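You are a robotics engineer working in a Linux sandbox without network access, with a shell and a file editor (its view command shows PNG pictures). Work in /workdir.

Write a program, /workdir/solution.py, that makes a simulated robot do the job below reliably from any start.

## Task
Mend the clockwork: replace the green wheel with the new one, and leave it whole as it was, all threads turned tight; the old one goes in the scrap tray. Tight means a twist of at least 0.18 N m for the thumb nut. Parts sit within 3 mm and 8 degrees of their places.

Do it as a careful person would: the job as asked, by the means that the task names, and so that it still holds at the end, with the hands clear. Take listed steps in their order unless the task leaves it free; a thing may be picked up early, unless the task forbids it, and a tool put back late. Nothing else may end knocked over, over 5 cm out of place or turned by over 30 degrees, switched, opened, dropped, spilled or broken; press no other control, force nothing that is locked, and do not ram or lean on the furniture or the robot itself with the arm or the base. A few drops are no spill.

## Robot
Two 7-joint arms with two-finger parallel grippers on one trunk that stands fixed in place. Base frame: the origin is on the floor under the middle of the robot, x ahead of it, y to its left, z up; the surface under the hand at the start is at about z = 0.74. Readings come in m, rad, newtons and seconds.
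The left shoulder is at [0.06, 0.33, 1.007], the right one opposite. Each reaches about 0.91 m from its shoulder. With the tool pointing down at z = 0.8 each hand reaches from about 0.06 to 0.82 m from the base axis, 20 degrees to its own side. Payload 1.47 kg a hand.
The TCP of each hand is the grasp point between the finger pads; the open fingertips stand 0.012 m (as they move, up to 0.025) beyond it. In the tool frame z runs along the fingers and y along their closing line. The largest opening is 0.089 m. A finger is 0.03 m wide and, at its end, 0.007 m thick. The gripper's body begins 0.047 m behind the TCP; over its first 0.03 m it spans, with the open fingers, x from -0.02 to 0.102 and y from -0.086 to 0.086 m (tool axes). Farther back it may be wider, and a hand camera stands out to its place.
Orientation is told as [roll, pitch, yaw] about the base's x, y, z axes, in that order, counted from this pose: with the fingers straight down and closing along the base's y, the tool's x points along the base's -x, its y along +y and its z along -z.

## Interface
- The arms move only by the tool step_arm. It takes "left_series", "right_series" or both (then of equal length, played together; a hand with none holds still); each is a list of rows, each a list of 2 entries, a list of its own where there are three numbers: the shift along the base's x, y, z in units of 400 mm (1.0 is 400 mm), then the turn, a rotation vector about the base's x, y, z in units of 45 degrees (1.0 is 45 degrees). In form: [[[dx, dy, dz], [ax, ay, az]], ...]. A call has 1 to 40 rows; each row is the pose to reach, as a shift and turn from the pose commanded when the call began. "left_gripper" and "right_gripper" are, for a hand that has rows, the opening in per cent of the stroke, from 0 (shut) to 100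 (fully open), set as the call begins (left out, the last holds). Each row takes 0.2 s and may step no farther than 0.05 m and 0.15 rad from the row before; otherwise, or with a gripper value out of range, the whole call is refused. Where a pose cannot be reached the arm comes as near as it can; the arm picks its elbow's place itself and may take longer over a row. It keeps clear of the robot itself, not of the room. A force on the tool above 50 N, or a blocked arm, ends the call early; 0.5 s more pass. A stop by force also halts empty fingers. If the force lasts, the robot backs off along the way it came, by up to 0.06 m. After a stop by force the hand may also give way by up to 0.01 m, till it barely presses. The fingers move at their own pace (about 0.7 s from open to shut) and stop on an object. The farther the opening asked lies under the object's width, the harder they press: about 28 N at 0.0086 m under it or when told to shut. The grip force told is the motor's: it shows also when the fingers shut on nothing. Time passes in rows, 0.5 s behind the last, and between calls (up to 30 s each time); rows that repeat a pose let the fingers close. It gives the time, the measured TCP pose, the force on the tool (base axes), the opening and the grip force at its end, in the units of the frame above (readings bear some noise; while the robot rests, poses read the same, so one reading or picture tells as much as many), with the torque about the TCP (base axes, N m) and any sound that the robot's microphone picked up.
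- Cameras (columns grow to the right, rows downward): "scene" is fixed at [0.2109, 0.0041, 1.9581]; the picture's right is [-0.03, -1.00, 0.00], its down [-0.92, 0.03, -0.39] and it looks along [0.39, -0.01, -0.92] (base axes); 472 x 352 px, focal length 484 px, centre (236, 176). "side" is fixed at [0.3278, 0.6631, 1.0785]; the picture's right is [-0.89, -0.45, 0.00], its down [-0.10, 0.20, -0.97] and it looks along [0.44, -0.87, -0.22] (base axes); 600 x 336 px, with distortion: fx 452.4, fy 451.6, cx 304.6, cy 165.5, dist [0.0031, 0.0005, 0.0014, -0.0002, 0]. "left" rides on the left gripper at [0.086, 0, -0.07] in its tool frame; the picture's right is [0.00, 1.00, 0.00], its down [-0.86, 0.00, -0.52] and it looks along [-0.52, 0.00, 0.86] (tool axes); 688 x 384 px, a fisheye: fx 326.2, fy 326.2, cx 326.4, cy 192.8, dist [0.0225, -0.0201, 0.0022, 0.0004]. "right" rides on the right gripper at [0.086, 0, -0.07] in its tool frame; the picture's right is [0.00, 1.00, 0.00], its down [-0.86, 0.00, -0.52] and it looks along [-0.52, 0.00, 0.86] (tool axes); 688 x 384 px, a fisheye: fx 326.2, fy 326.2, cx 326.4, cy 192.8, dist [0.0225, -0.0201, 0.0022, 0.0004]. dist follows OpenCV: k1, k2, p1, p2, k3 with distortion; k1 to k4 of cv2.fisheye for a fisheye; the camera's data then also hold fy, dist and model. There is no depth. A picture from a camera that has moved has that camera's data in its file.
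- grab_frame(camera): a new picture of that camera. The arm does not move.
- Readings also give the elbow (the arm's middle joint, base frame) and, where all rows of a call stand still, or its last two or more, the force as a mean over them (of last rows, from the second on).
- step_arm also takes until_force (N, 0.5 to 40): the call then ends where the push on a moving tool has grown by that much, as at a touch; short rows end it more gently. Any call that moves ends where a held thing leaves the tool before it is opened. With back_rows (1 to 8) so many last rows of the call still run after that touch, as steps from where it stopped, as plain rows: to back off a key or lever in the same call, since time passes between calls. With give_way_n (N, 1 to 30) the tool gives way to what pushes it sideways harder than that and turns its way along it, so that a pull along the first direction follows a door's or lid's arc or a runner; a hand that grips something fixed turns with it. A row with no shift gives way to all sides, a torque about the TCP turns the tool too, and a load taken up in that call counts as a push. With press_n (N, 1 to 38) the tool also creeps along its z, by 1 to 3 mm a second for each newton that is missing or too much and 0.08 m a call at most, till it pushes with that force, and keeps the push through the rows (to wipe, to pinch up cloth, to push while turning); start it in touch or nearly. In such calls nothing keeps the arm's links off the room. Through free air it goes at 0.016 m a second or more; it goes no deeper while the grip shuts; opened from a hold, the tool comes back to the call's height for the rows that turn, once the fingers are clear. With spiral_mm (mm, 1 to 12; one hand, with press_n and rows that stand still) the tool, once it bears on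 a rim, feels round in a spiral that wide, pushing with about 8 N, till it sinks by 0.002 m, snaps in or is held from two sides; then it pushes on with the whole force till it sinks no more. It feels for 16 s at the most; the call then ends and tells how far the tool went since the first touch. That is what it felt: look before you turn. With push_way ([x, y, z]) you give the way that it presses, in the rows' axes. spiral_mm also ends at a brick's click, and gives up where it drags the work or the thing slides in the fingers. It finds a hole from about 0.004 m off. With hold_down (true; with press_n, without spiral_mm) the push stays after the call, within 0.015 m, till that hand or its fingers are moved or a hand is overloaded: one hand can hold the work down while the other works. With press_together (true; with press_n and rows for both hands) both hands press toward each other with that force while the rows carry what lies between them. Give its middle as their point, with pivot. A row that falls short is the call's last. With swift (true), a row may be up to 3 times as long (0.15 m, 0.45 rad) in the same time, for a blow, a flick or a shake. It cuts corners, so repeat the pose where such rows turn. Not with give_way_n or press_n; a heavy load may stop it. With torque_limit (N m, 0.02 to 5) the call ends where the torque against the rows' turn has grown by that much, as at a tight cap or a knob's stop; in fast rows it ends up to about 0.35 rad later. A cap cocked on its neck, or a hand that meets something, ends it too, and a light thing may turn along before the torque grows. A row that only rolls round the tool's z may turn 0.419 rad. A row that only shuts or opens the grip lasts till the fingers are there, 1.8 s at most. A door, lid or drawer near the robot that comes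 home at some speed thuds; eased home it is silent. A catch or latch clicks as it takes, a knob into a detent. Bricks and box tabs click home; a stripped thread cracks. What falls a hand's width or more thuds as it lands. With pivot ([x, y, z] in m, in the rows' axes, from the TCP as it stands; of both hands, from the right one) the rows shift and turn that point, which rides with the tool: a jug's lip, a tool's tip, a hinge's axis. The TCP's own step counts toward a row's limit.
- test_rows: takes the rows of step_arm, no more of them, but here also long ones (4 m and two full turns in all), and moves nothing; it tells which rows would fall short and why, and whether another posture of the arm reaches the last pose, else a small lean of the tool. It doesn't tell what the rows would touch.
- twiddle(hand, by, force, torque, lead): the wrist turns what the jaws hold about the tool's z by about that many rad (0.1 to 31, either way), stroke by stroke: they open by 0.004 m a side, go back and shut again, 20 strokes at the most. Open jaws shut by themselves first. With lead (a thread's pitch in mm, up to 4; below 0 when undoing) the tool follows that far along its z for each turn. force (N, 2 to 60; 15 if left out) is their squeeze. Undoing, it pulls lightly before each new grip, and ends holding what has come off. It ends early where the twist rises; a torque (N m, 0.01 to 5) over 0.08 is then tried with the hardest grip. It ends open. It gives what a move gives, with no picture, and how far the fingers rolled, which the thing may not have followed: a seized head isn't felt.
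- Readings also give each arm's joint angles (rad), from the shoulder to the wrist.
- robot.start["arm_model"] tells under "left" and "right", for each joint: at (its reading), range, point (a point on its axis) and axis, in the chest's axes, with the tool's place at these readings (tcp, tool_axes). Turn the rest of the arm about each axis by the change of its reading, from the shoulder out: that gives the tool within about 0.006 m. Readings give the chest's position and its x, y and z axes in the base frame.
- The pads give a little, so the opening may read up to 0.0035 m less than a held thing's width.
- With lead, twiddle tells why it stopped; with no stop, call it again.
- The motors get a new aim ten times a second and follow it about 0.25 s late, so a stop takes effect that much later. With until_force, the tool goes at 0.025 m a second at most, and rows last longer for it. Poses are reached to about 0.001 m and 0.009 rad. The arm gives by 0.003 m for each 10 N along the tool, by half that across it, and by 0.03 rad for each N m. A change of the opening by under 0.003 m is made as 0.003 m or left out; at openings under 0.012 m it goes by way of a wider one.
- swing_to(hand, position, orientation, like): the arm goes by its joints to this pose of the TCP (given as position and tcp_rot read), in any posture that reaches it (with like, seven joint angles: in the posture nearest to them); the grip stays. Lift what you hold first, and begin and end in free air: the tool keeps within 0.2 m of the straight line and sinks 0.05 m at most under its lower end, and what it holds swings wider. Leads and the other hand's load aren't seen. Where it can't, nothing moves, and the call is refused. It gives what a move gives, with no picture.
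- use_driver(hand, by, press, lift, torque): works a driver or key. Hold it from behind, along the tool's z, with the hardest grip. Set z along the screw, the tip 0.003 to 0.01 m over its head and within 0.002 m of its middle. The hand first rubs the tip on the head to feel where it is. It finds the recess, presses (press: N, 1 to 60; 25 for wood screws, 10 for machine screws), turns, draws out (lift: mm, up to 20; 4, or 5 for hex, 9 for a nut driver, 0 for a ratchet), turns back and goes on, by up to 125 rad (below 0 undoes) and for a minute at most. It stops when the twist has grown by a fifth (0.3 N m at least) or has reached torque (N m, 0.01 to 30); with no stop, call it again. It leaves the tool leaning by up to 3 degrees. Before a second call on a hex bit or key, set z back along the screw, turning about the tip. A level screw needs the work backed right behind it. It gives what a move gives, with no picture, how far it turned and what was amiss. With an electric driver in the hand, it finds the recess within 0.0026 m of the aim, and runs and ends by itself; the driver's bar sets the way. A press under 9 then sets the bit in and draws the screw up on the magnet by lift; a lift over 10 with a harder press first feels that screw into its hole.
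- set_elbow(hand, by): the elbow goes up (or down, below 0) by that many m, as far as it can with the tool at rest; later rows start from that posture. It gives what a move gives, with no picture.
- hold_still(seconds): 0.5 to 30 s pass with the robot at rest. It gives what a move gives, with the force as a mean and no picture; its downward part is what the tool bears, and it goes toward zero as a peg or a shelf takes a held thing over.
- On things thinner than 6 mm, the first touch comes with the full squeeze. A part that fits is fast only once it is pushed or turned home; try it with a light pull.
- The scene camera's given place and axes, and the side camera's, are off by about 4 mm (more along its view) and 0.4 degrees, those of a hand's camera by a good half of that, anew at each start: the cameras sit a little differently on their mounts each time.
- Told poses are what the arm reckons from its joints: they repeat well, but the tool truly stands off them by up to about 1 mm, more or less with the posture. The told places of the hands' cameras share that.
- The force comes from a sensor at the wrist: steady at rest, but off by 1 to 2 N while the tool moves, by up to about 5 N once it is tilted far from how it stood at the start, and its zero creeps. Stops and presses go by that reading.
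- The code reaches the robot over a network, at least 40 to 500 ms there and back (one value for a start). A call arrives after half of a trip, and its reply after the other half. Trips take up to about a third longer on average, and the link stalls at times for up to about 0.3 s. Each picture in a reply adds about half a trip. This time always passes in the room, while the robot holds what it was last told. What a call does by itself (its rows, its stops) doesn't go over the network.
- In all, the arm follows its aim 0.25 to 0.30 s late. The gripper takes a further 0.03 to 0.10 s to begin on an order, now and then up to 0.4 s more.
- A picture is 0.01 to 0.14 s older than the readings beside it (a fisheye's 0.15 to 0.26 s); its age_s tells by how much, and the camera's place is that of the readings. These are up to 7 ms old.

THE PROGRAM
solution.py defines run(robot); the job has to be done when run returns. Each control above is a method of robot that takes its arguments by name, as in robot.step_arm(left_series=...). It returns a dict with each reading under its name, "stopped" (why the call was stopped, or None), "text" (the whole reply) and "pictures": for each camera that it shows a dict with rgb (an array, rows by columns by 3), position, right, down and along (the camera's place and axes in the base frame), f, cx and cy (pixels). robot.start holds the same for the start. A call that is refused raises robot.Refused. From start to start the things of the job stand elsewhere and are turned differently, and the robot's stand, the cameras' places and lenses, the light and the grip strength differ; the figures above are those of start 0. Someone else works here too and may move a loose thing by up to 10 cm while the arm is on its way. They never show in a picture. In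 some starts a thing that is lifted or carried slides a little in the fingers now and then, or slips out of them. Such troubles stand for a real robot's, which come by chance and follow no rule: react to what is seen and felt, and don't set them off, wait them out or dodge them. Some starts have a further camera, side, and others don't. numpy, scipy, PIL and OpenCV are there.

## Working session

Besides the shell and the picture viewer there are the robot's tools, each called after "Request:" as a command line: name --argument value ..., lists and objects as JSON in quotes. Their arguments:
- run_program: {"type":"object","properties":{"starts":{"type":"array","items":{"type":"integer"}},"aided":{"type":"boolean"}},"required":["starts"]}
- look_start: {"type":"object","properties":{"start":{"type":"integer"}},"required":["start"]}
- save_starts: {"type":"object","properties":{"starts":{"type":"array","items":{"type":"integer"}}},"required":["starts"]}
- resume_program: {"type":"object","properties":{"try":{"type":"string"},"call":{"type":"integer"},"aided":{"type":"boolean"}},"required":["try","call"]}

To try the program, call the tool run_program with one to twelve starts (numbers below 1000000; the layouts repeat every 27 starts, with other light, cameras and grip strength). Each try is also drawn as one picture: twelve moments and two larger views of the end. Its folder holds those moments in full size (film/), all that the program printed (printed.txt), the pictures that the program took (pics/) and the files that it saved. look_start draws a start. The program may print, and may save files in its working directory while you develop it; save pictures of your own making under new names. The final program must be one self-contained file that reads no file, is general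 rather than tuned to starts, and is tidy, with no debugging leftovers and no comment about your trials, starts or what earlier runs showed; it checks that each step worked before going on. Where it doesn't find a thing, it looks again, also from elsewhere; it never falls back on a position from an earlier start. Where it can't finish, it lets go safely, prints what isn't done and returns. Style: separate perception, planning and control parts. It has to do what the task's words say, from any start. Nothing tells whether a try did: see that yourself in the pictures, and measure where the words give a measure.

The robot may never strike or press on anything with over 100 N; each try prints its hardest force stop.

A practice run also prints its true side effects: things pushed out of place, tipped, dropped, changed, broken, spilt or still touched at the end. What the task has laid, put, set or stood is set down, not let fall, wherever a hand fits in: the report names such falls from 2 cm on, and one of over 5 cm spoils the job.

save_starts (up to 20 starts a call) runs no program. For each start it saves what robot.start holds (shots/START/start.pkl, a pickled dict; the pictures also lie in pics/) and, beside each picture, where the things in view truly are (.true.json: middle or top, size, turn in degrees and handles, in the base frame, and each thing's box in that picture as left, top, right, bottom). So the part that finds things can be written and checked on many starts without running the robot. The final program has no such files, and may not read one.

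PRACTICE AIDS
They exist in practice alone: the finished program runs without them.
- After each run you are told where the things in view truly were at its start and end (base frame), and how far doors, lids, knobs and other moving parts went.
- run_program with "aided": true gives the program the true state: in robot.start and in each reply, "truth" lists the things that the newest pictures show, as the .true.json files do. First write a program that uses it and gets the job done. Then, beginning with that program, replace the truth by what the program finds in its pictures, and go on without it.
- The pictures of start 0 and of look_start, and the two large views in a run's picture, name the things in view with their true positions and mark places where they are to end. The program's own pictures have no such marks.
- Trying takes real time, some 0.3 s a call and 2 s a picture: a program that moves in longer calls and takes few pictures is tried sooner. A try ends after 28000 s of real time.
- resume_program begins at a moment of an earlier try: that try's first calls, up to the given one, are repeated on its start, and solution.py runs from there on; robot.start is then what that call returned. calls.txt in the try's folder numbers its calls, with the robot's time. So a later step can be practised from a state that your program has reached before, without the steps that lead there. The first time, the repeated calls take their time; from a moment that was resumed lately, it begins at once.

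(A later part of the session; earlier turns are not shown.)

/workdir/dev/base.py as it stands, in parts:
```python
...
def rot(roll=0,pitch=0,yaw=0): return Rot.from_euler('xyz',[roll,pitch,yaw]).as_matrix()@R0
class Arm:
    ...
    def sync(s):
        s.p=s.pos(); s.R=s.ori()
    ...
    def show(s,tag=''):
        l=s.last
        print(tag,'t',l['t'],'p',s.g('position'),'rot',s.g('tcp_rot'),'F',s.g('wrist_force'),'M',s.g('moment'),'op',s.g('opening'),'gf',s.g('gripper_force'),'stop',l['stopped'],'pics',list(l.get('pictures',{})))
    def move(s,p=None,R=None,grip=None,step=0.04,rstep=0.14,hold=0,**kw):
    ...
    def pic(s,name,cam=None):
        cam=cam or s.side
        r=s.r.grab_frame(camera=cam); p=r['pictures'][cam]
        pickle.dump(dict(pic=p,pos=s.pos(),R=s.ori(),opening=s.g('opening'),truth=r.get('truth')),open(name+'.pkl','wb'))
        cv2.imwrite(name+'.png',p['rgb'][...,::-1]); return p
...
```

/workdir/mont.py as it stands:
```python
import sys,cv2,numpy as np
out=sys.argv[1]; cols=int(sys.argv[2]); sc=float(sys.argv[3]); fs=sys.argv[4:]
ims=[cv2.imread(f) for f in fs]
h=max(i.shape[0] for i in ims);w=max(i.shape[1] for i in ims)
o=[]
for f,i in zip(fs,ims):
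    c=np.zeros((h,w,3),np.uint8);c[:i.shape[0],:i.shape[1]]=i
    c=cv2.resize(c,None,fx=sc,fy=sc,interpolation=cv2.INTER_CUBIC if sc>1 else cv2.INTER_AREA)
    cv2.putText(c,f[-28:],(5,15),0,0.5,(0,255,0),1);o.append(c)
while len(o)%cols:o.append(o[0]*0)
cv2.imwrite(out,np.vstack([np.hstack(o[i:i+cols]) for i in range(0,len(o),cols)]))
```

View /workdir/m1.png

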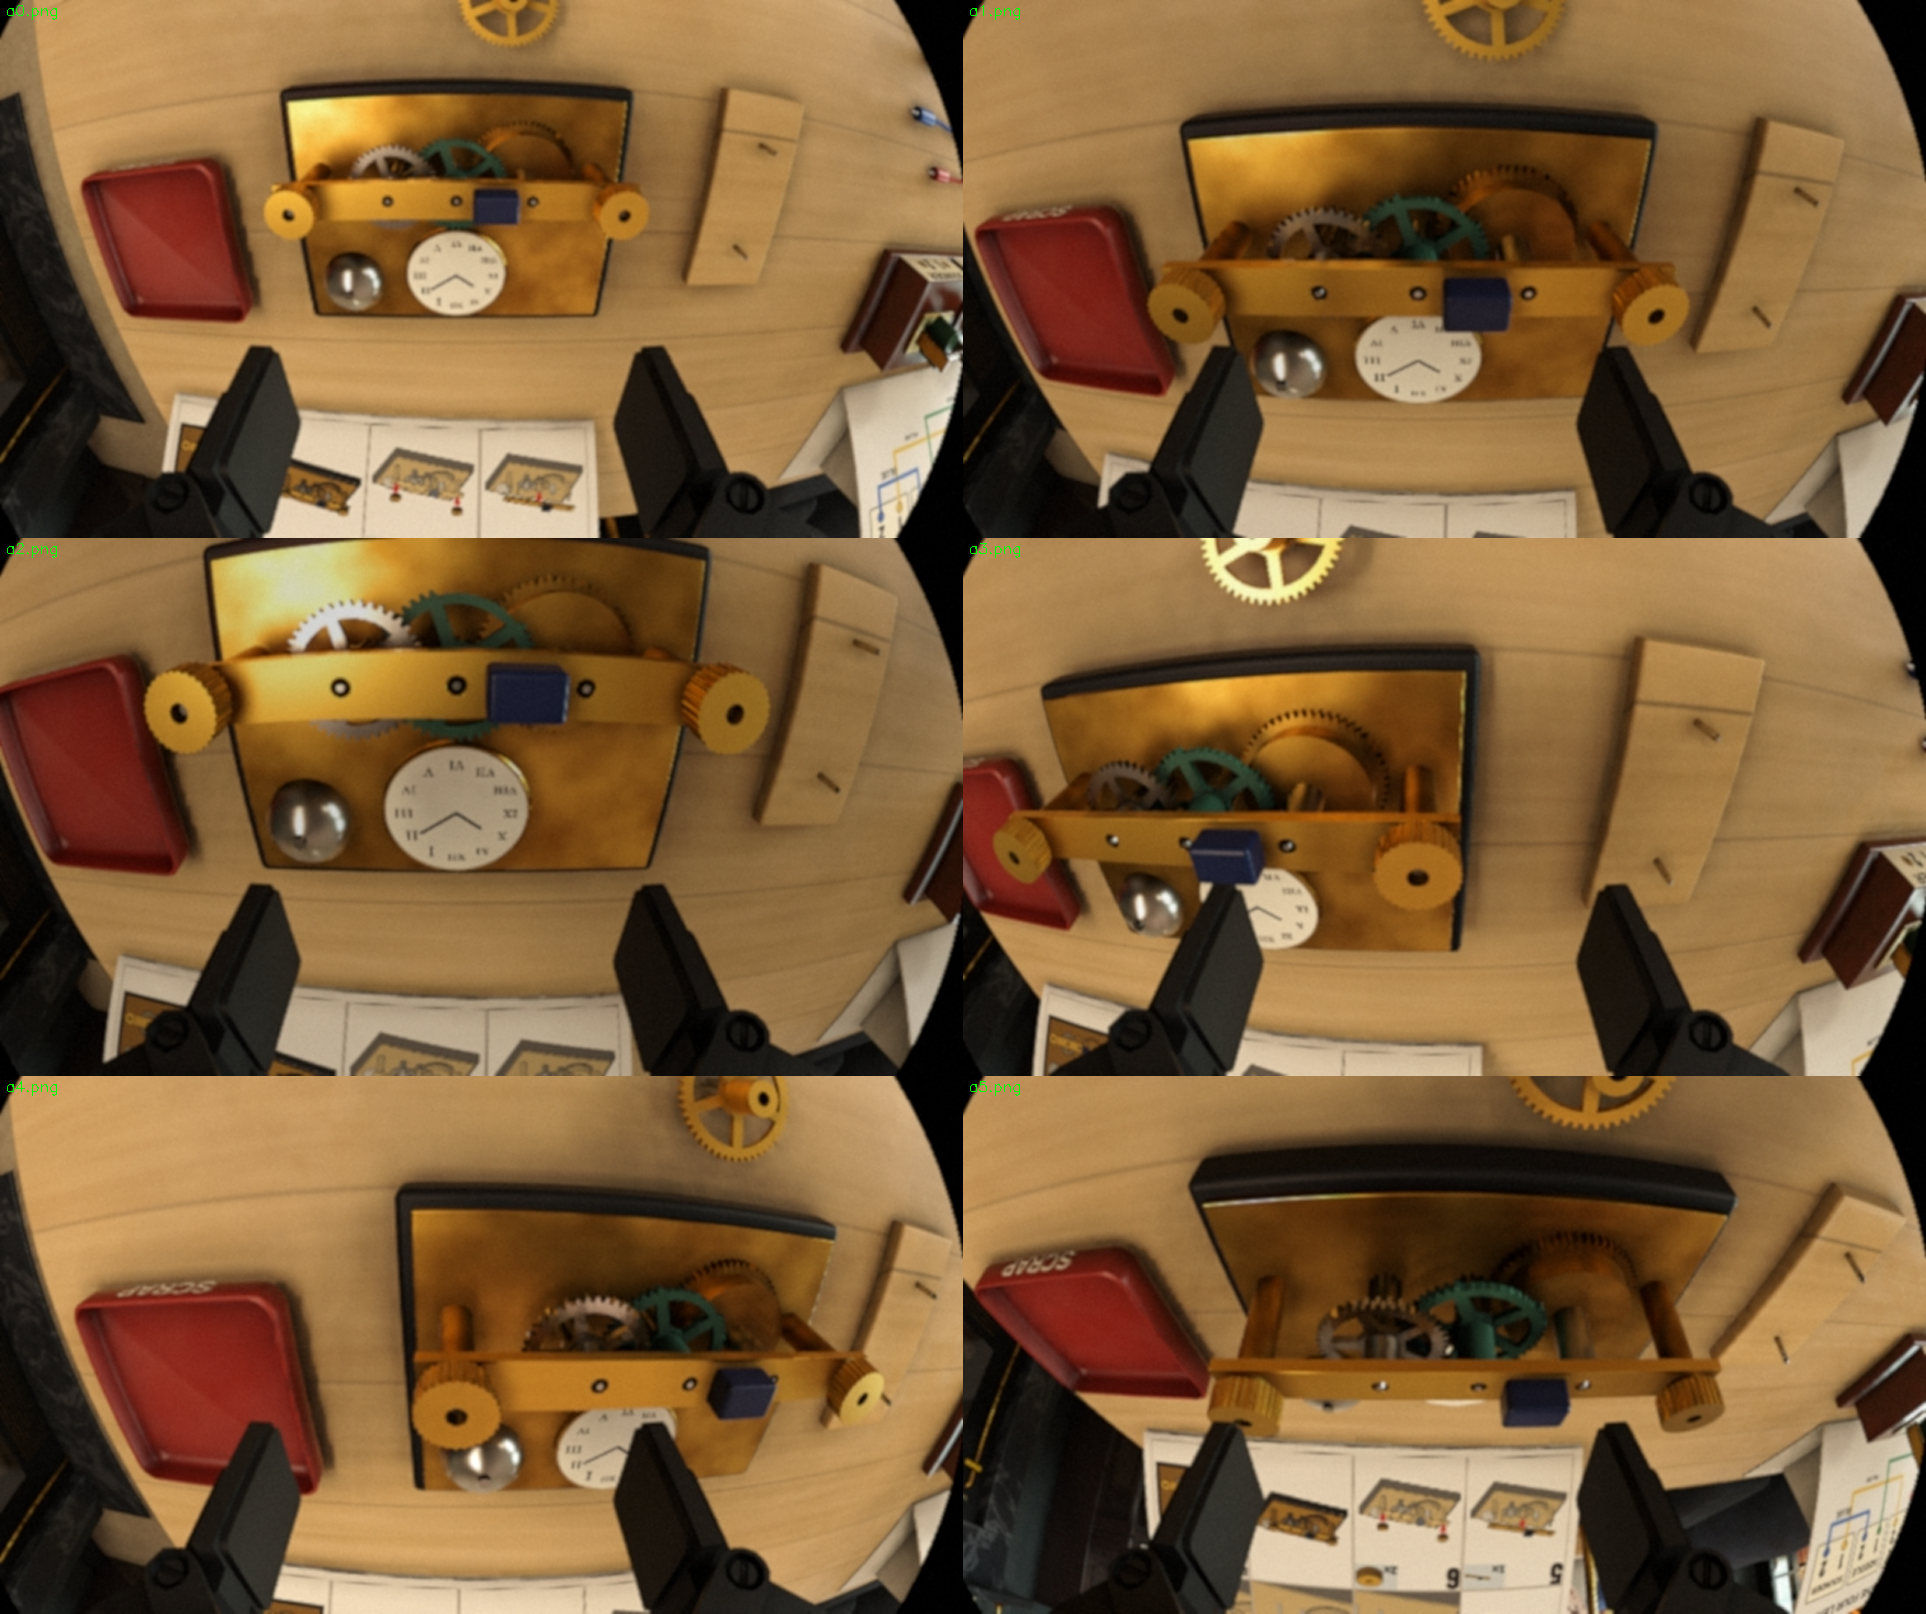

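View /workdir/m2.png

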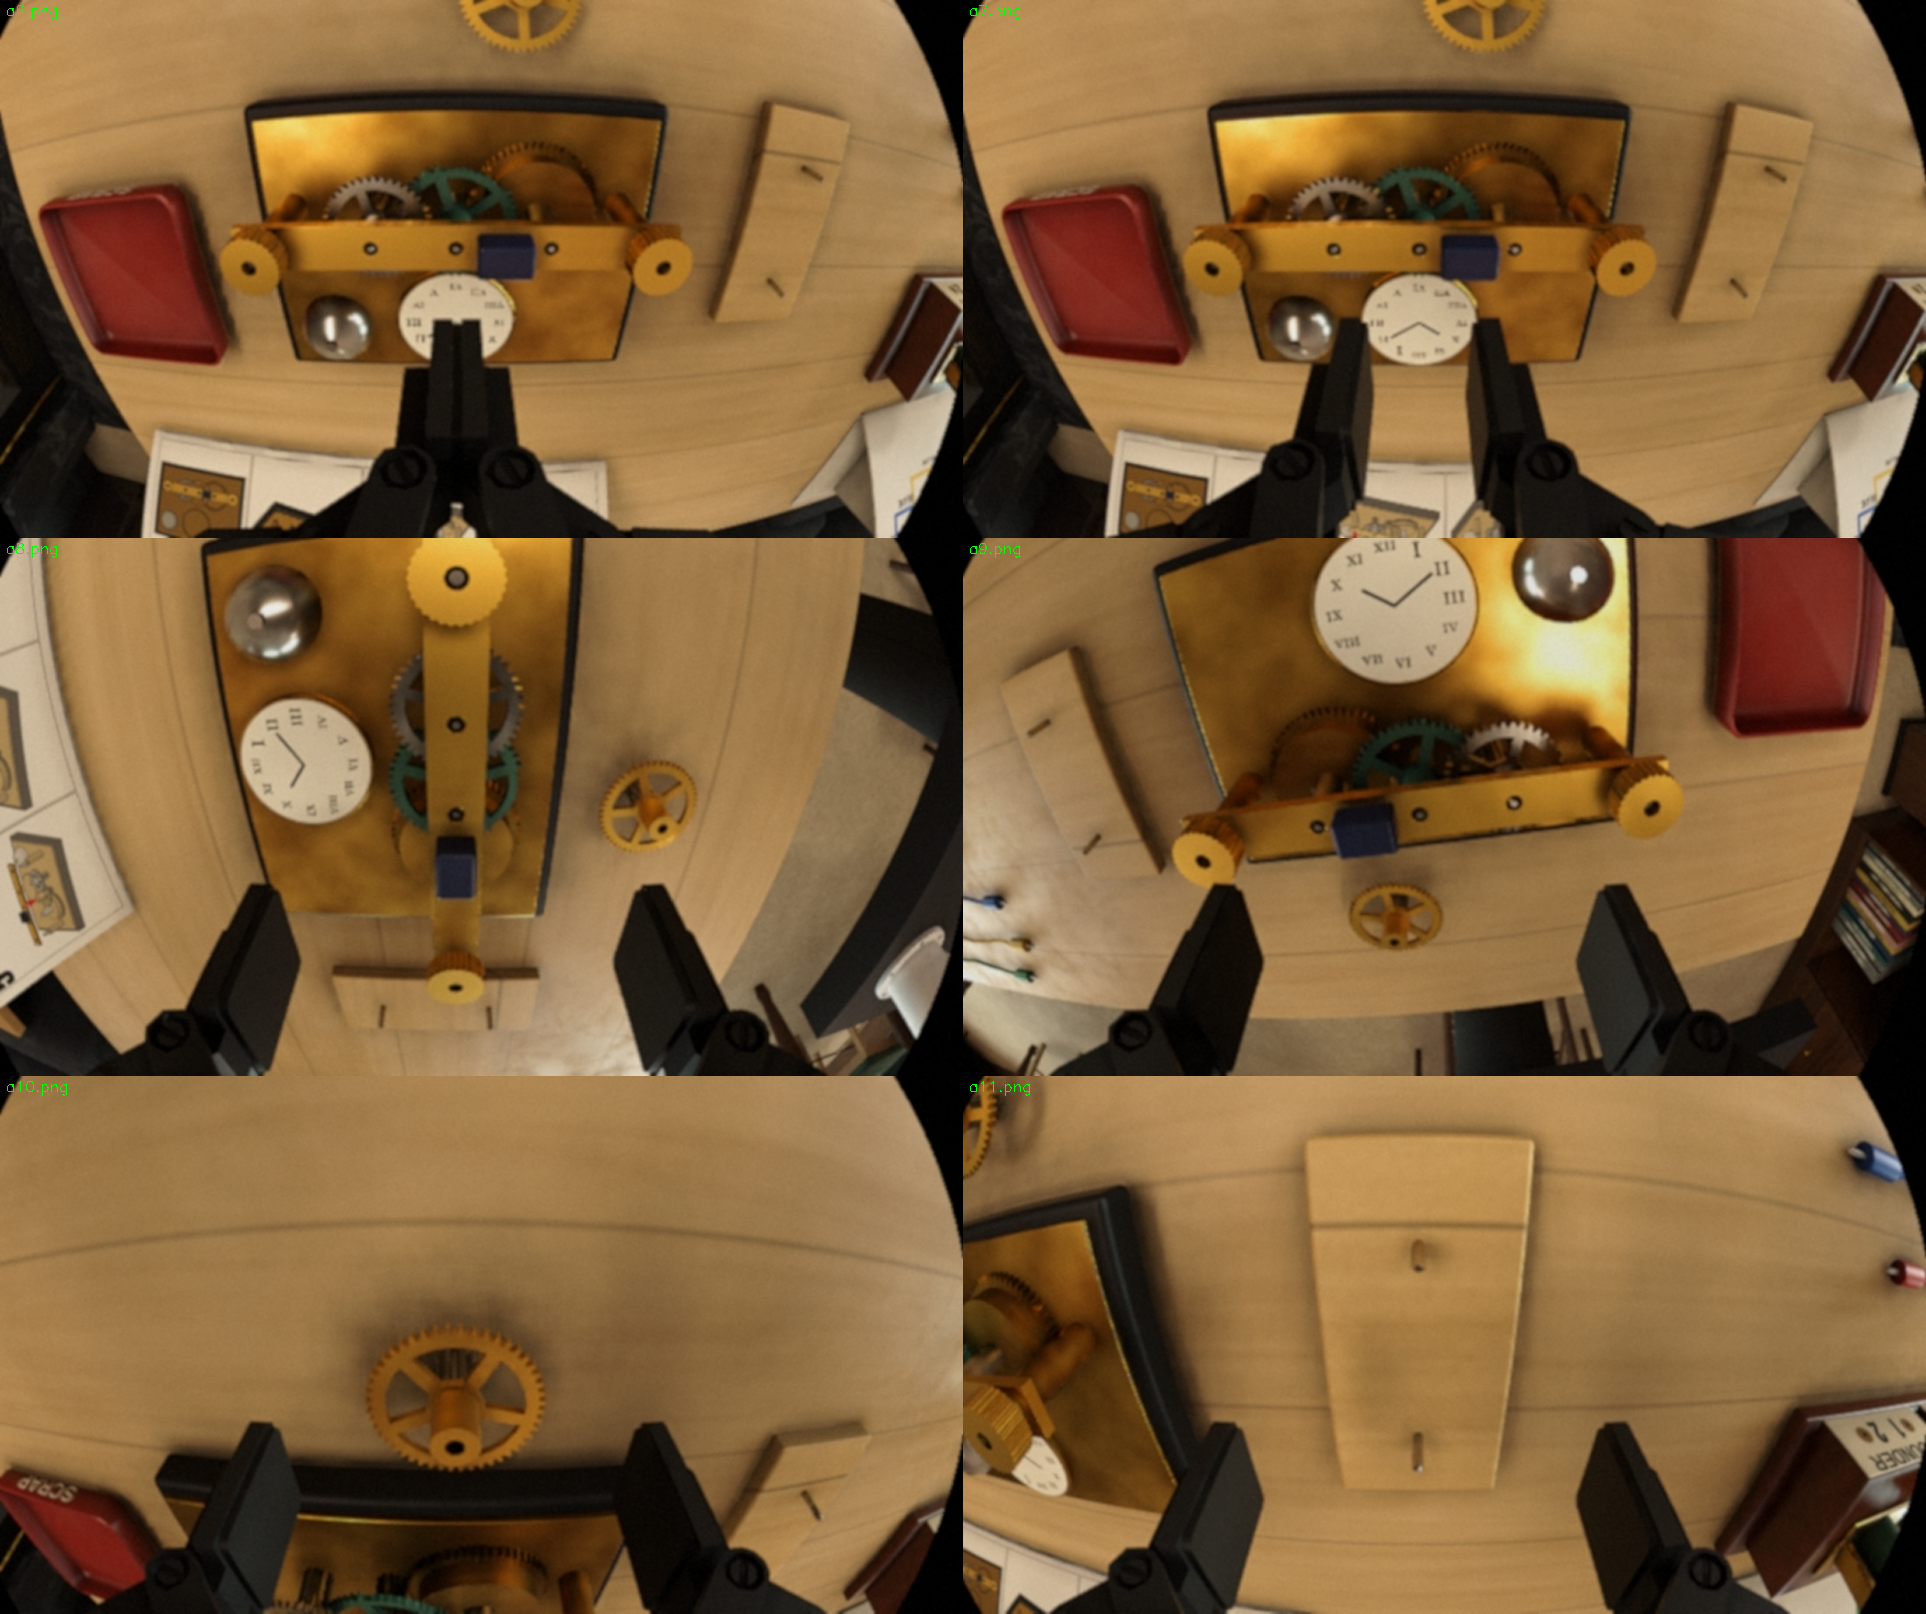

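```bash
cd /workdir; cat > dev/e2.py <<'E'
def tw(L,**k):
    r=L.r.twiddle(hand=L.side,**k); L.last=r; L.sync(); L.show('tw'); 
    print('   ',{a:b for a,b in r.items() if not a.startswith(('left_','right_','chest')) and a not in('text','truth','pictures')})
    return r
def tr(L,names=('thumb nut',)):
    r=L.r.grab_frame(camera=L.side)
    for t in r['truth']:
        if t['name'] in names: print('   T',t)
def run(robot):
    L=Arm(robot,'left')
    L.move([0.5,0.25,0.80],rot(),hold=1)
    for g in (100,60,30,12,0):
        L.move([0.5,0.25,0.775],grip=g,hold=4)
        r=L.move([0.5,0.25,0.745],until_force=2,step=0.002); L.show('touch %d'%g)
        if g==0: print(r['text'])
    L.move([0.5,0.25,0.88],grip=45)
    L.move([0.655,0.136,0.88],rot(0,0,1.57),hold=1)
    L.move([0.655,0.136,0.840],hold=2,step=0.01); L.show()
    L.pic('b0'); L.pic('b0s','side')
    r=tw(L,by=-3.14,lead=-1.0); print(r['text']); tr(L)
    r=tw(L,by=-6.28,lead=-1.0); tr(L)
    r=tw(L,by=-6.28,lead=-1.0); tr(L)
    L.pic('b1'); L.pic('b1s','side')
E
cat dev/base.py dev/e2.py > solution.py
```

```text
(no output)
```

Request:
run_program --starts '[0]' --aided true

```text
start 0: the program ran to its end; ended at 107 s after 24 calls; force stops 0; side effects: none; picture: runs/004_start0/film.png
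truly, at the start (base frame, m): spring barrel middle [0.655, 0.093, 0.786], turned -90.0 degrees; new wheel middle [0.556, 0.083, 0.76], turned -66.0 degrees; steel wheel middle [0.655, 0.021, 0.786], turned -90.0 degrees; clock bridge middle [0.655, 0.055, 0.817], turned -90.0 degrees; thumb nut middle [0.655, 0.136, 0.82], turned -90.0 degrees; thumb nut middle [0.655, -0.026, 0.82], turned -90.0 degrees; green wheel middle [0.655, 0.055, 0.786], turned -90.0 degrees; scrap tray inside top [0.71, -0.17, 0.744], turned -90.0 degrees; wheel stand middle [0.67, 0.265, 0.756], turned -90.0 degrees; clock frame middle [0.685, 0.055, 0.782], turned -90.0 degrees; yellow plug middle [0.519, 0.472, 0.747], turned -180.0 degrees; scrap tray middle [0.71, -0.17, 0.751], turned -90.0 degrees; blue plug middle [0.574, 0.467, 0.747], turned -180.0 degrees; green plug middle [0.469, 0.517, 0.747], turned -180.0 degrees
truly, at the end (base frame, m): spring barrel middle [0.655, 0.093, 0.786], turned -90.0 degrees; new wheel middle [0.556, 0.083, 0.76], turned -66.0 degrees; steel wheel middle [0.655, 0.021, 0.786], turned -90.0 degrees; clock bridge middle [0.655, 0.055, 0.817], turned -90.0 degrees; thumb nut middle [0.655, 0.136, 0.823], turned 89.0 degrees; thumb nut middle [0.655, -0.026, 0.82], turned -90.0 degrees; green wheel middle [0.655, 0.055, 0.786], turned -90.0 degrees; scrap tray inside top [0.71, -0.17, 0.744], turned -90.0 degrees; clock frame middle [0.685, 0.055, 0.782], turned -90.0 degrees; wheel stand middle [0.67, 0.265, 0.756], turned -90.0 degrees; scrap tray middle [0.71, -0.17, 0.751], turned -90.0 degrees; blue plug middle [0.574, 0.467, 0.747], turned -180.0 degrees; clock leaflet middle [0.99, -0.028, 0.873], turned -93.0 degrees; yellow plug middle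 [0.519, 0.472, 0.747], turned -180.0 degrees; red plug middle [0.624, 0.527, 0.747], turned -180.0 degrees; green plug middle [0.469, 0.517, 0.747], turned -180.0 degrees
s line, as far along as the tool got
 t 29.1 p [0.6548, 0.1361, 0.8402] rot [0.004, 0.0, 1.569] F [-0.2, -0.2, 0.2] M [0.02, -0.03, 0.0] op 0.0399 gf 0.0 stop None pics []
tw t 40.5 p [0.6547, 0.1354, 0.8407] rot [0.0, -0.002, -1.574] F [-0.2, -0.1, 0.0] M [0.01, -0.03, 0.0] op 0.0388 gf 0.0 stop None pics []
    {'stopped': None, 't': 40.5, 'fingers rolled': -3.142, 'strokes': 2}
t: 40.5
left_position: [0.6547, 0.1354, 0.8407]
left_tcp_rot: [0.0, -0.002, -1.574]
left_wrist_force: [-0.2, -0.1, 0.0]
left_mean force: [-0.18, -0.04, 0.02]
left_moment: [0.01, -0.03, 0.0]
left_opening: 0.0388
left_gripper_force: 0.0
left_joint angles: [0.873, 0.817, -0.784, 1.461, 0.613, 1.117, 1.543]
left_elbow: [0.2421, 0.1711, 1.1799]
right_position: [0.4431, -0.1348, 1.0599]
right_tcp_rot: [0.0, 0.0, 0.0]
right_wrist_force: [0.2, 0.1, 0.1]
right_mean force: [0.11, 0.04, 0.04]
right_moment: [-0.02, 0.02, -0.01]
right_opening: 0.0889
right_gripper_force: 0.1
right_joint angles: [0.979, -0.19, -0.459, 1.957, -0.086, 1.356, -2.595]
right_elbow: [0.0742, -0.35, 1.304]
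chest position: [-0.0001, -0.0001, 1.0068]
chest axes: [[1.0, 0.0, 0.0], [0.0, 1.0, 0.0], [0.0, 0.0, 1.0]]
fingers rolled: -3.142
strokes: 2
   T {'name': 'thumb nut', 'centre': [0.655, 0.136, 0.821], 'size': [0.026, 0.026, 0.015], 'yaw': 90.0, 'tilt': 0, 'foot_top_z': [0.813, 0.828]}
   T {'name': 'thumb nut', 'centre': [0.655, -0.026, 0.82], 'size': [0.026, 0.026, 0.015], 'yaw': -90.0, 'tilt': 0, 'foot_top_z': [0.813, 0.828]}
tw t 73.5 p [0.6547, 0.1358, 0.8418] rot [0.004, -0.005, -1.576] F [0.0, -0.1, 0.0] M [0.03, 0.0, 0.0] op 0.0388 gf 0.1 stop None pics []
    {'stopped': None, 't': 73.5, 'fingers rolled': -6.283, 'strokes': 3}
   T {'name': 'thumb nut', 'centre': [0.655, 0.136, 0.822], 'size': [0.026, 0.026, 0.015], 'yaw': 89.0, 'tilt': 0, 'foot_top_z': [0.814, 0.829]}
   T {'name': 'thumb nut', 'centre': [0.655, -0.026, 0.82], 'size': [0.026, 0.026, 0.015], 'yaw': -90.0, 'tilt': 0, 'foot_top_z': [0.813, 0.828]}
tw t 106.8 p [0.6545, 0.1355, 0.8425] rot [0.01, 0.004, -1.578] F [-0.1, 0.1, 0.0] M [-0.01, -0.01, 0.0] op 0.0388 gf 0.1 stop None pics []
    {'stopped': None, 't': 106.8, 'fingers rolled': -6.283, 'strokes': 3}
   T {'name': 'thumb nut', 'centre': [0.655, 0.136, 0.823], 'size': [0.026, 0.026, 0.015], 'yaw': 89.0, 'tilt': 0, 'foot_top_z': [0.815, 0.83]}
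   T {'name': 'thumb nut', 'centre': [0.655, -0.026, 0.82], 'size': [0.026, 0.026, 0.015], 'yaw': -90.0, 'tilt': 0, 'foot_top_z': [0.813, 0.828]}
```

```bash
cd /workdir/runs/004_start0; head -40 printed.txt | cut -c1-400; python3 ../../mont.py ../../m1.png 2 1.3 b0.png b0s.png b1.png b1s.png
```

```text
touch 100 t 7.3 p [0.4998, 0.2495, 0.7519] rot [0.0, 0.0, 0.0] F [0.1, 0.1, 0.3] M [0.01, 0.02, 0.0] op 0.0889 gf 0.2 stop stopped in row 14 (left hand): the force on the tool changed by as much as was asked; the commanded pose now lies on the row's line, as far along as the tool got pics []
touch 60 t 11.3 p [0.5, 0.25, 0.7621] rot [0.0, 0.0, 0.0] F [0.0, 0.1, 0.5] M [-0.01, 0.0, 0.0] op 0.0528 gf 0.1 stop stopped in row 9 (left hand): the force on the tool changed by as much as was asked; the commanded pose now lies on the row's line, as far along as the tool got pics []
touch 30 t 15.0 p [0.5001, 0.25, 0.7649] rot [0.0, 0.002, 0.0] F [-0.2, -0.1, 0.4] M [0.02, -0.04, 0.0] op 0.027 gf 0.1 stop stopped in row 8 (left hand): the force on the tool changed by as much as was asked; the commanded pose now lies on the row's line, as far along as the tool got pics []
touch 12 t 18.7 p [0.5, 0.2508, 0.7647] rot [0.0, 0.002, 0.0] F [0.0, -0.2, 0.4] M [0.02, 0.01, 0.0] op 0.0106 gf 0.0 stop stopped in row 7 (left hand): the force on the tool changed by as much as was asked; the commanded pose now lies on the row's line, as far along as the tool got pics []
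touch 0 t 22.5 p [0.5002, 0.25, 0.764] rot [0.0, 0.002, 0.0] F [-0.2, 0.1, 0.3] M [0.0, -0.05, 0.01] op 0.0 gf 22.8 stop stopped in row 8 (left hand): the force on the tool changed by as much as was asked; the commanded pose now lies on the row's line, as far along as the tool got pics []
t: 22.5
left_position: [0.5002, 0.25, 0.764]
left_tcp_rot: [0.0, 0.002, 0.0]
left_wrist_force: [-0.2, 0.1, 0.3]
left_moment: [0.0, -0.05, 0.01]
left_opening: 0.0
left_gripper_force: 22.8
left_joint angles: [0.398, 0.305, -0.208, 2.33, 0.127, 0.517, -3.053]
left_elbow: [0.1909, 0.287, 1.271]
right_position: [0.4431, -0.1348, 1.0599]
right_tcp_rot: [0.0, 0.0, 0.0]
right_wrist_force: [0.1, 0.0, 0.2]
right_moment: [-0.01, 0.0, 0.0]
right_opening: 0.0889
right_gripper_force: 0.1
right_joint angles: [0.979, -0.19, -0.459, 1.957, -0.086, 1.356, -2.595]
right_elbow: [0.074, -0.351, 1.304]
left joints allow a turn about the tool's z of: [0.873, -6.283]
chest position: [-0.0001, -0.0001, 1.0068]
chest axes: [[1.0, 0.0, 0.0], [0.0, 1.0, 0.0], [0.0, 0.0, 1.0]]
stopped in row 8 (left hand): the force on the tool changed by as much as was asked; the commanded pose now lies on the row's line, as far along as the tool got
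 t 29.1 p [0.6548, 0.1361, 0.8402] rot [0.004, 0.0, 1.569] F [-0.2, -0.2, 0.2] M [0.02, -0.03, 0.0] op 0.0399 gf 0.0 stop None pics []
tw t 40.5 p [0.6547, 0.1354, 0.8407] rot [0.0, -0.002, -1.574] F [-0.2, -0.1, 0.0] M [0.01, -0.03, 0.0] op 0.0388 gf 0.0 stop None pics []
    {'stopped': None, 't': 40.5, 'fingers rolled': -3.142, 'strokes': 2}
t: 40.5
left_position: [0.6547, 0.1354, 0.8407]
left_tcp_rot: [0.0, -0.002, -1.574]
left_wrist_force: [-0.2, -0.1, 0.0]
left_mean force: [-0.18, -0.04, 0.02]
left_moment: [0.01, -0.03, 0.0]
left_opening: 0.0388
left_gripper_force: 0.0
left_joint angles: [0.873, 0.817, -0.784, 1.461, 0.613, 1.117, 1.543]
left_elbow: [0.2421, 0.1711, 1.1799]
right_position: [0.4431, -0.1348, 1.0599]
```

View /workdir/m1.png

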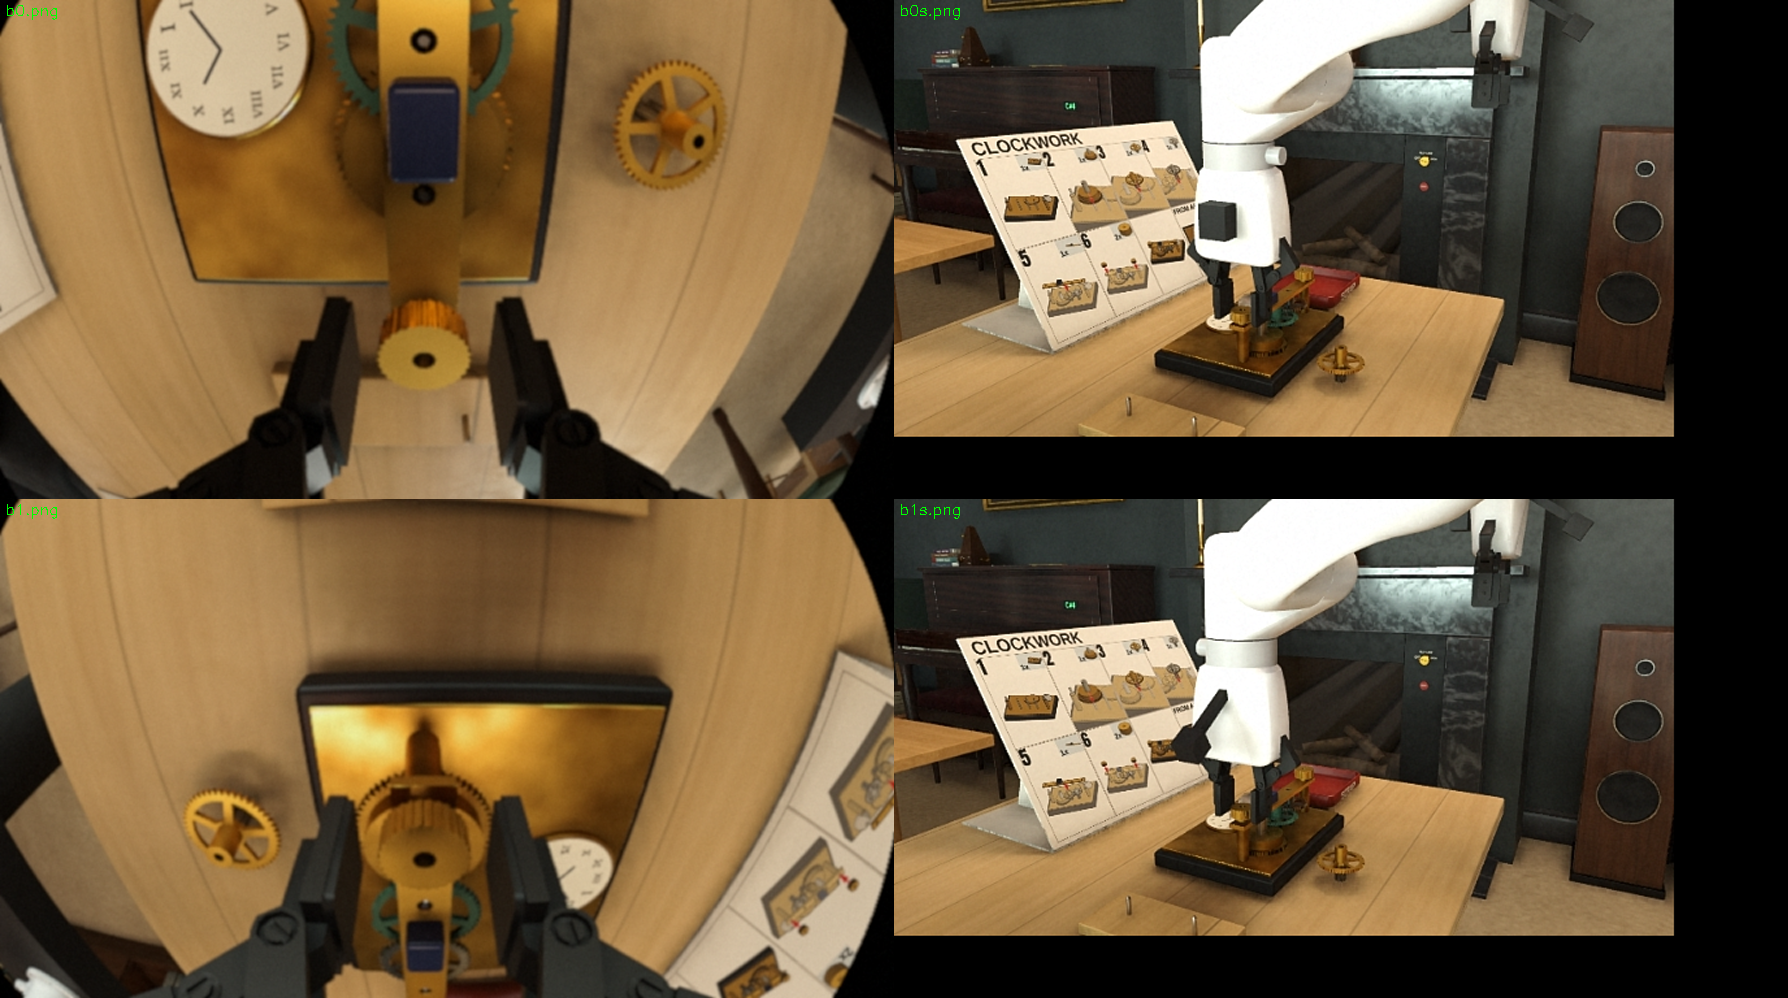

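```bash
cd /workdir; tail -5 runs/004_start0/calls.txt; cat >> dev/base.py <<'E'
def tw(L,**k):
    r=L.r.twiddle(hand=L.side,**k); L.last=r; L.sync(); L.show('tw'); 
    print('   ',{a:b for a,b in r.items() if not a.startswith(('left_','right_','chest')) and a not in('text','truth','pictures')})
    return r
def tr(L,names=('thumb nut',),cam=None):
    r=L.r.grab_frame(camera=cam or L.side)
    for t in r['truth']:
        if t['name'] in names: print('   T',t['name'],t['centre'],t['yaw'],t['tilt'],t['foot_top_z'])
E
cat > dev/e3.py <<'E'
def run(robot):
    L=Arm(robot,'left')
    for i in range(3):
        r=tw(L,by=-31,lead=-1.0); tr(L)
        if r['stopped'] or L.g('opening')<0.03: break
    print(r['text'])
    L.pic('b1'); L.pic('b1s','side')
    L.move(L.p+[0,0,0.03],step=0.005); L.show(); tr(L)
    L.pic('b2'); L.pic('b2s','side')
E
cat dev/base.py dev/e3.py > solution.py
```

```text
20 73.5 s grab_frame
21 106.8 s twiddle
22 106.8 s grab_frame
23 107.0 s grab_frame
24 107.1 s grab_frame
```

Request:
resume_program --try "004_start0" --call 22 --aided true

```text
start 0: the program ran to its end; ended at 314 s after 12 calls; force stops 0; side effects: ck nut1 is still touched; picture: runs/005_start0/film.png
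truly, at the start (base frame, m): spring barrel middle [0.655, 0.093, 0.786], turned -90.0 degrees; new wheel middle [0.556, 0.083, 0.76], turned -66.0 degrees; steel wheel middle [0.655, 0.021, 0.786], turned -90.0 degrees; clock bridge middle [0.655, 0.055, 0.817], turned -90.0 degrees; thumb nut middle [0.655, 0.136, 0.82], turned -90.0 degrees; thumb nut middle [0.655, -0.026, 0.82], turned -90.0 degrees; green wheel middle [0.655, 0.055, 0.786], turned -90.0 degrees; scrap tray inside top [0.71, -0.17, 0.744], turned -90.0 degrees; wheel stand middle [0.67, 0.265, 0.756], turned -90.0 degrees; clock frame middle [0.685, 0.055, 0.782], turned -90.0 degrees; yellow plug middle [0.519, 0.472, 0.747], turned -180.0 degrees; scrap tray middle [0.71, -0.17, 0.751], turned -90.0 degrees; blue plug middle [0.574, 0.467, 0.747], turned -180.0 degrees; green plug middle [0.469, 0.517, 0.747], turned -180.0 degrees
truly, at the end (base frame, m): spring barrel middle [0.655, 0.093, 0.786], turned -90.0 degrees; new wheel middle [0.556, 0.083, 0.76], turned -66.0 degrees; steel wheel middle [0.655, 0.021, 0.786], turned -90.0 degrees; clock bridge middle [0.655, 0.055, 0.817], turned -90.0 degrees; thumb nut middle [0.654, 0.135, 0.862], turned -160.0 degrees; thumb nut middle [0.655, -0.026, 0.82], turned -90.0 degrees; green wheel middle [0.655, 0.055, 0.786], turned -90.0 degrees; scrap tray inside top [0.71, -0.17, 0.744], turned -90.0 degrees; clock frame middle [0.685, 0.055, 0.782], turned -90.0 degrees; wheel stand middle [0.67, 0.265, 0.756], turned -90.0 degrees; scrap tray middle [0.71, -0.17, 0.751], turned -90.0 degrees; blue plug middle [0.574, 0.467, 0.747], turned -180.0 degrees; clock leaflet middle [0.99, -0.028, 0.873], turned -93.0 degrees; yellow plug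 middle [0.519, 0.472, 0.747], turned -180.0 degrees; red plug middle [0.624, 0.527, 0.747], turned -180.0 degrees; green plug middle [0.469, 0.517, 0.747], turned -180.0 degrees
tw t 169.5 p [0.6544, 0.1354, 0.8442] rot [0.01, -0.002, -0.351] F [0.0, 0.2, 0.0] M [-0.03, 0.0, 0.0] op 0.0388 gf 0.1 stop None pics []
    {'stopped': None, 't': 169.5, 'fingers rolled': -13.788, 'strokes': 5}
   T thumb nut [0.655, 0.136, 0.825] 159.0 0 [0.818, 0.833]
   T thumb nut [0.655, -0.026, 0.82] -90.0 0 [0.813, 0.828]
tw t 239.3 p [0.6546, 0.1356, 0.8469] rot [-0.007, 0.021, -2.107] F [-0.2, 0.4, -0.1] M [-0.05, -0.02, 0.01] op 0.0395 gf 0.1 stop None pics []
    {'stopped': None, 't': 239.3, 'fingers rolled': -10.838, 'strokes': 6}
   T thumb nut [0.654, 0.136, 0.826] 17.0 0 [0.819, 0.834]
   T thumb nut [0.655, -0.026, 0.82] -90.0 0 [0.813, 0.828]
tw t 311.0 p [0.6536, 0.1348, 0.8544] rot [0.016, 0.014, -0.393] F [0.0, 0.2, -0.3] M [-0.03, 0.0, 0.0] op 0.0251 gf 27.9 stop it has come off its thread and is still held pics []
    {'stopped': 'it has come off its thread and is still held', 't': 311.0, 'fingers rolled': -14.329, 'strokes': 7}
   T thumb nut [0.654, 0.135, 0.832] -160.0 3 [0.824, 0.84]
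   T thumb nut [0.655, -0.026, 0.82] -90.0 0 [0.813, 0.828]
t: 311.0
left_position: [0.6536, 0.1348, 0.8544]
left_tcp_rot: [0.016, 0.014, -0.393]
left_wrist_force: [0.0, 0.2, -0.3]
left_moment: [-0.03, 0.0, 0.0]
left_opening: 0.0251
left_gripper_force: 27.9
left_joint angles: [0.663, 0.695, -0.461, 1.456, 0.309, 1.079, 2.894]
left_elbow: [0.251, 0.2109, 1.2019]
right_position: [0.4431, -0.1348, 1.0599]
right_tcp_rot: [0.0, 0.0, 0.0]
right_wrist_force: [-0.2, -0.3, 0.2]
right_moment: [0.04, -0.03, 0.0]
right_opening: 0.0889
right_gripper_force: 0.1
right_joint angles: [0.976, -0.19, -0.456, 1.957, -0.086, 1.356, -2.597]
right_elbow: [0.074, -0.3499, 1.3038]
chest position: [-0.0001, -0.0001, 1.0068]
chest axes: [[1.0, 0.0, 0.0], [0.0, 1.0, 0.0], [0.0, 0.0, 1.0]]
fingers rolled: -14.329
strokes: 7
stopped: it has come off its thread and is still held
 t 313.3 p [0.6538, 0.1347, 0.8844] rot [0.016, 0.014, -0.393] F [-0.2, 0.1, -0.2] M [-0.01, -0.02, -0.01] op 0.0251 gf 28.4 stop None pics []
   T thumb nut [0.654, 0.135, 0.862] -160.0 3 [0.854, 0.871]
   T thumb nut [0.655, -0.026, 0.82] -90.0 0 [0.813, 0.828]
```

```bash
cd /workdir; d=$(ls -d runs/* | tail -1); cat $d/printed.txt | cut -c1-400; cd $d; python3 ../../mont.py ../../m1.png 2 1.3 b1.png b1s.png b2.png b2s.png
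```

```text
tw t 169.5 p [0.6544, 0.1354, 0.8442] rot [0.01, -0.002, -0.351] F [0.0, 0.2, 0.0] M [-0.03, 0.0, 0.0] op 0.0388 gf 0.1 stop None pics []
    {'stopped': None, 't': 169.5, 'fingers rolled': -13.788, 'strokes': 5}
   T thumb nut [0.655, 0.136, 0.825] 159.0 0 [0.818, 0.833]
   T thumb nut [0.655, -0.026, 0.82] -90.0 0 [0.813, 0.828]
tw t 239.3 p [0.6546, 0.1356, 0.8469] rot [-0.007, 0.021, -2.107] F [-0.2, 0.4, -0.1] M [-0.05, -0.02, 0.01] op 0.0395 gf 0.1 stop None pics []
    {'stopped': None, 't': 239.3, 'fingers rolled': -10.838, 'strokes': 6}
   T thumb nut [0.654, 0.136, 0.826] 17.0 0 [0.819, 0.834]
   T thumb nut [0.655, -0.026, 0.82] -90.0 0 [0.813, 0.828]
tw t 311.0 p [0.6536, 0.1348, 0.8544] rot [0.016, 0.014, -0.393] F [0.0, 0.2, -0.3] M [-0.03, 0.0, 0.0] op 0.0251 gf 27.9 stop it has come off its thread and is still held pics []
    {'stopped': 'it has come off its thread and is still held', 't': 311.0, 'fingers rolled': -14.329, 'strokes': 7}
   T thumb nut [0.654, 0.135, 0.832] -160.0 3 [0.824, 0.84]
   T thumb nut [0.655, -0.026, 0.82] -90.0 0 [0.813, 0.828]
t: 311.0
left_position: [0.6536, 0.1348, 0.8544]
left_tcp_rot: [0.016, 0.014, -0.393]
left_wrist_force: [0.0, 0.2, -0.3]
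left_moment: [-0.03, 0.0, 0.0]
left_opening: 0.0251
left_gripper_force: 27.9
left_joint angles: [0.663, 0.695, -0.461, 1.456, 0.309, 1.079, 2.894]
left_elbow: [0.251, 0.2109, 1.2019]
right_position: [0.4431, -0.1348, 1.0599]
right_tcp_rot: [0.0, 0.0, 0.0]
right_wrist_force: [-0.2, -0.3, 0.2]
right_moment: [0.04, -0.03, 0.0]
right_opening: 0.0889
right_gripper_force: 0.1
right_joint angles: [0.976, -0.19, -0.456, 1.957, -0.086, 1.356, -2.597]
right_elbow: [0.074, -0.3499, 1.3038]
chest position: [-0.0001, -0.0001, 1.0068]
chest axes: [[1.0, 0.0, 0.0], [0.0, 1.0, 0.0], [0.0, 0.0, 1.0]]
fingers rolled: -14.329
strokes: 7
stopped: it has come off its thread and is still held
 t 313.3 p [0.6538, 0.1347, 0.8844] rot [0.016, 0.014, -0.393] F [-0.2, 0.1, -0.2] M [-0.01, -0.02, -0.01] op 0.0251 gf 28.4 stop None pics []
   T thumb nut [0.654, 0.135, 0.862] -160.0 3 [0.854, 0.871]
   T thumb nut [0.655, -0.026, 0.82] -90.0 0 [0.813, 0.828]
```

```bash
cd /workdir; cat > dev/base.py <<'E'
import numpy as np, cv2, pickle, json, time
from scipy.spatial.transform import Rotation as Rot
R0=np.diag([-1.,1,-1])
def rot(roll=0,pitch=0,yaw=0): return Rot.from_euler('xyz',[roll,pitch,yaw]).as_matrix()@R0
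class St: last=None
class Arm:
    def __init__(s,robot,side):
        s.r=robot; s.side=side; St.last=St.last or robot.start; s.sg=1 if side=='left' else -1; s.sync()
    def sync(s):
        s.p=s.pos(); s.R=s.ori()
    def pos(s): return np.array(St.last[s.side+'_position'])
    def ori(s): return rot(*St.last[s.side+'_tcp_rot'])
    def g(s,k): return St.last.get(s.side+'_'+k)
    def j7(s): return s.g('joint angles')[6]
    def show(s,tag=''):
        l=St.last
        ex={a:b for a,b in l.items() if not a.startswith(('left','right','chest')) and a not in('text','truth','pictures','t','arm_model') and b is not None}
        print(tag,s.side[0],'t',l['t'],'p',s.g('position'),'rot',s.g('tcp_rot'),'F',s.g('mean force') or s.g('wrist_force'),'M',s.g('moment'),'op',s.g('opening'),'gf',s.g('gripper_force'),'j7',s.j7(),ex)
    def rows(s,d,rv,n,grip=None,hold=0,**kw):
        d=np.array(d,float);rv=np.array(rv,float)
        rows=[[list(d*k/n/0.4),list(rv*k/n/(np.pi/4))] for k in range(1,n+1)]
        rows+= [rows[-1]]*hold
        a={s.side+'_series':rows}
        if grip is not None: a[s.side+'_gripper']=grip
        St.last=s.r.step_arm(**a,**kw)
        s.p=s.p+d;s.R=Rot.from_rotvec(rv).as_matrix()@s.R
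        if St.last['stopped'] or 'press_n' in kw: s.sync()
        return St.last
    def move(s,p=None,R=None,grip=None,step=0.045,rstep=0.14,hold=0,**kw):
        p=s.p if p is None else np.array(p,float); R=s.R if R is None else R
        d=p-s.p; rv=Rot.from_matrix(R@s.R.T).as_rotvec()
        n=max(1,int(np.ceil(max(np.linalg.norm(d)/step,np.linalg.norm(rv)/rstep))))
        return s.rows(d,rv,n,grip,hold,**kw)
    def servo(s,p,R):
        for i in range(3):
            e=np.array(p)-s.pos(); rv=Rot.from_matrix(R@s.ori().T).as_rotvec()
            if np.linalg.norm(e)<0.00025 and np.linalg.norm(rv)<0.004: break
            s.rows(e,rv,1)
    def roll(s,a,dz=0,rs=0.41,**kw):
        return s.rows([0,0,dz],[0,0,a],int(np.ceil(abs(a)/rs)),**kw)
    def roll_to(s,j,**kw): return s.roll((j-s.j7())*s.sg,**kw)
    def grip(s,g,n=1): return s.rows([0,0,0],[0,0,0],n,grip=g)
    def pic(s,name,cam=None):
        cam=cam or s.side
        r=s.r.grab_frame(camera=cam); p=r['pictures'][cam]
        pickle.dump(dict(pic=p,pos=s.pos(),R=s.ori(),opening=s.g('opening'),truth=r.get('truth'),side=s.side),open(name+'.pkl','wb'))
        cv2.imwrite(name+'.png',p['rgb'][...,::-1]); s.truth=r.get('truth'); return p
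    def tr(s,*names):
        for t in s.truth or []:
            if t['name'] in names: print('   T',t['name'],t['centre'],t['yaw'],t['tilt'],t['foot_top_z'])
E
cat > dev/e4.py <<'E'
def undo(A,xy,park,tag):
    x,y=xy
    A.move([x,y,0.90],rot(0,0,A.sg*0.6),grip=42)
    A.roll_to(-2.8*A.sg); A.show('wound')
    R=rot(0,0,A.g('tcp_rot')[2]); A.move([x,y,0.8405],R,step=0.02); A.servo([x,y,0.8405],R); A.show('at nut')
    tot=0
    for k in range(14):
        A.grip(0); A.show('gripped')
        try: A.roll(5.6,dz=0.0009)
        except A.r.Refused as e:
            print('refused',e); A.roll(5.6); A.rows([0,0,0.0009],[0,0,0],1)
        A.show('turned'); tot+=5.6
        if k>=7:
            A.rows([0,0,0.002],[0,0,0],1,hold=2); A.show('pull')
            if A.g('mean force')[2]>-2.5:
                print('off after',tot); break
            A.rows([0,0,-0.002],[0,0,0],1)
        A.grip(40); A.roll(-5.6); A.show('back')
    A.move(A.p+[0,0,0.05],step=0.015); A.pic(tag+'_held'); A.tr('thumb nut')
    A.roll_to(-2.4); R=rot(0,0,A.sg*0.5)
    A.move([*park,0.89],R); A.move([*park,0.785]); A.pic(tag+'_held2')
    A.move([*park,0.76],step=0.002,until_force=2); A.show('down')
    A.grip(50); A.move([*park,0.82]); A.pic(tag+'_parked'); A.tr('thumb nut'); A.move([*park,0.92])
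def run(robot):
    L=Arm(robot,'left'); R=Arm(robot,'right')
    undo(L,(0.655,0.136),(0.50,0.17),'nl')
    L.move([0.45,0.30,0.98])
    undo(R,(0.655,-0.026),(0.50,-0.08),'nr')
    R.move([0.42,-0.28,0.98])
E
cat dev/base.py dev/e4.py > solution.py
```

```text
(no output)
```

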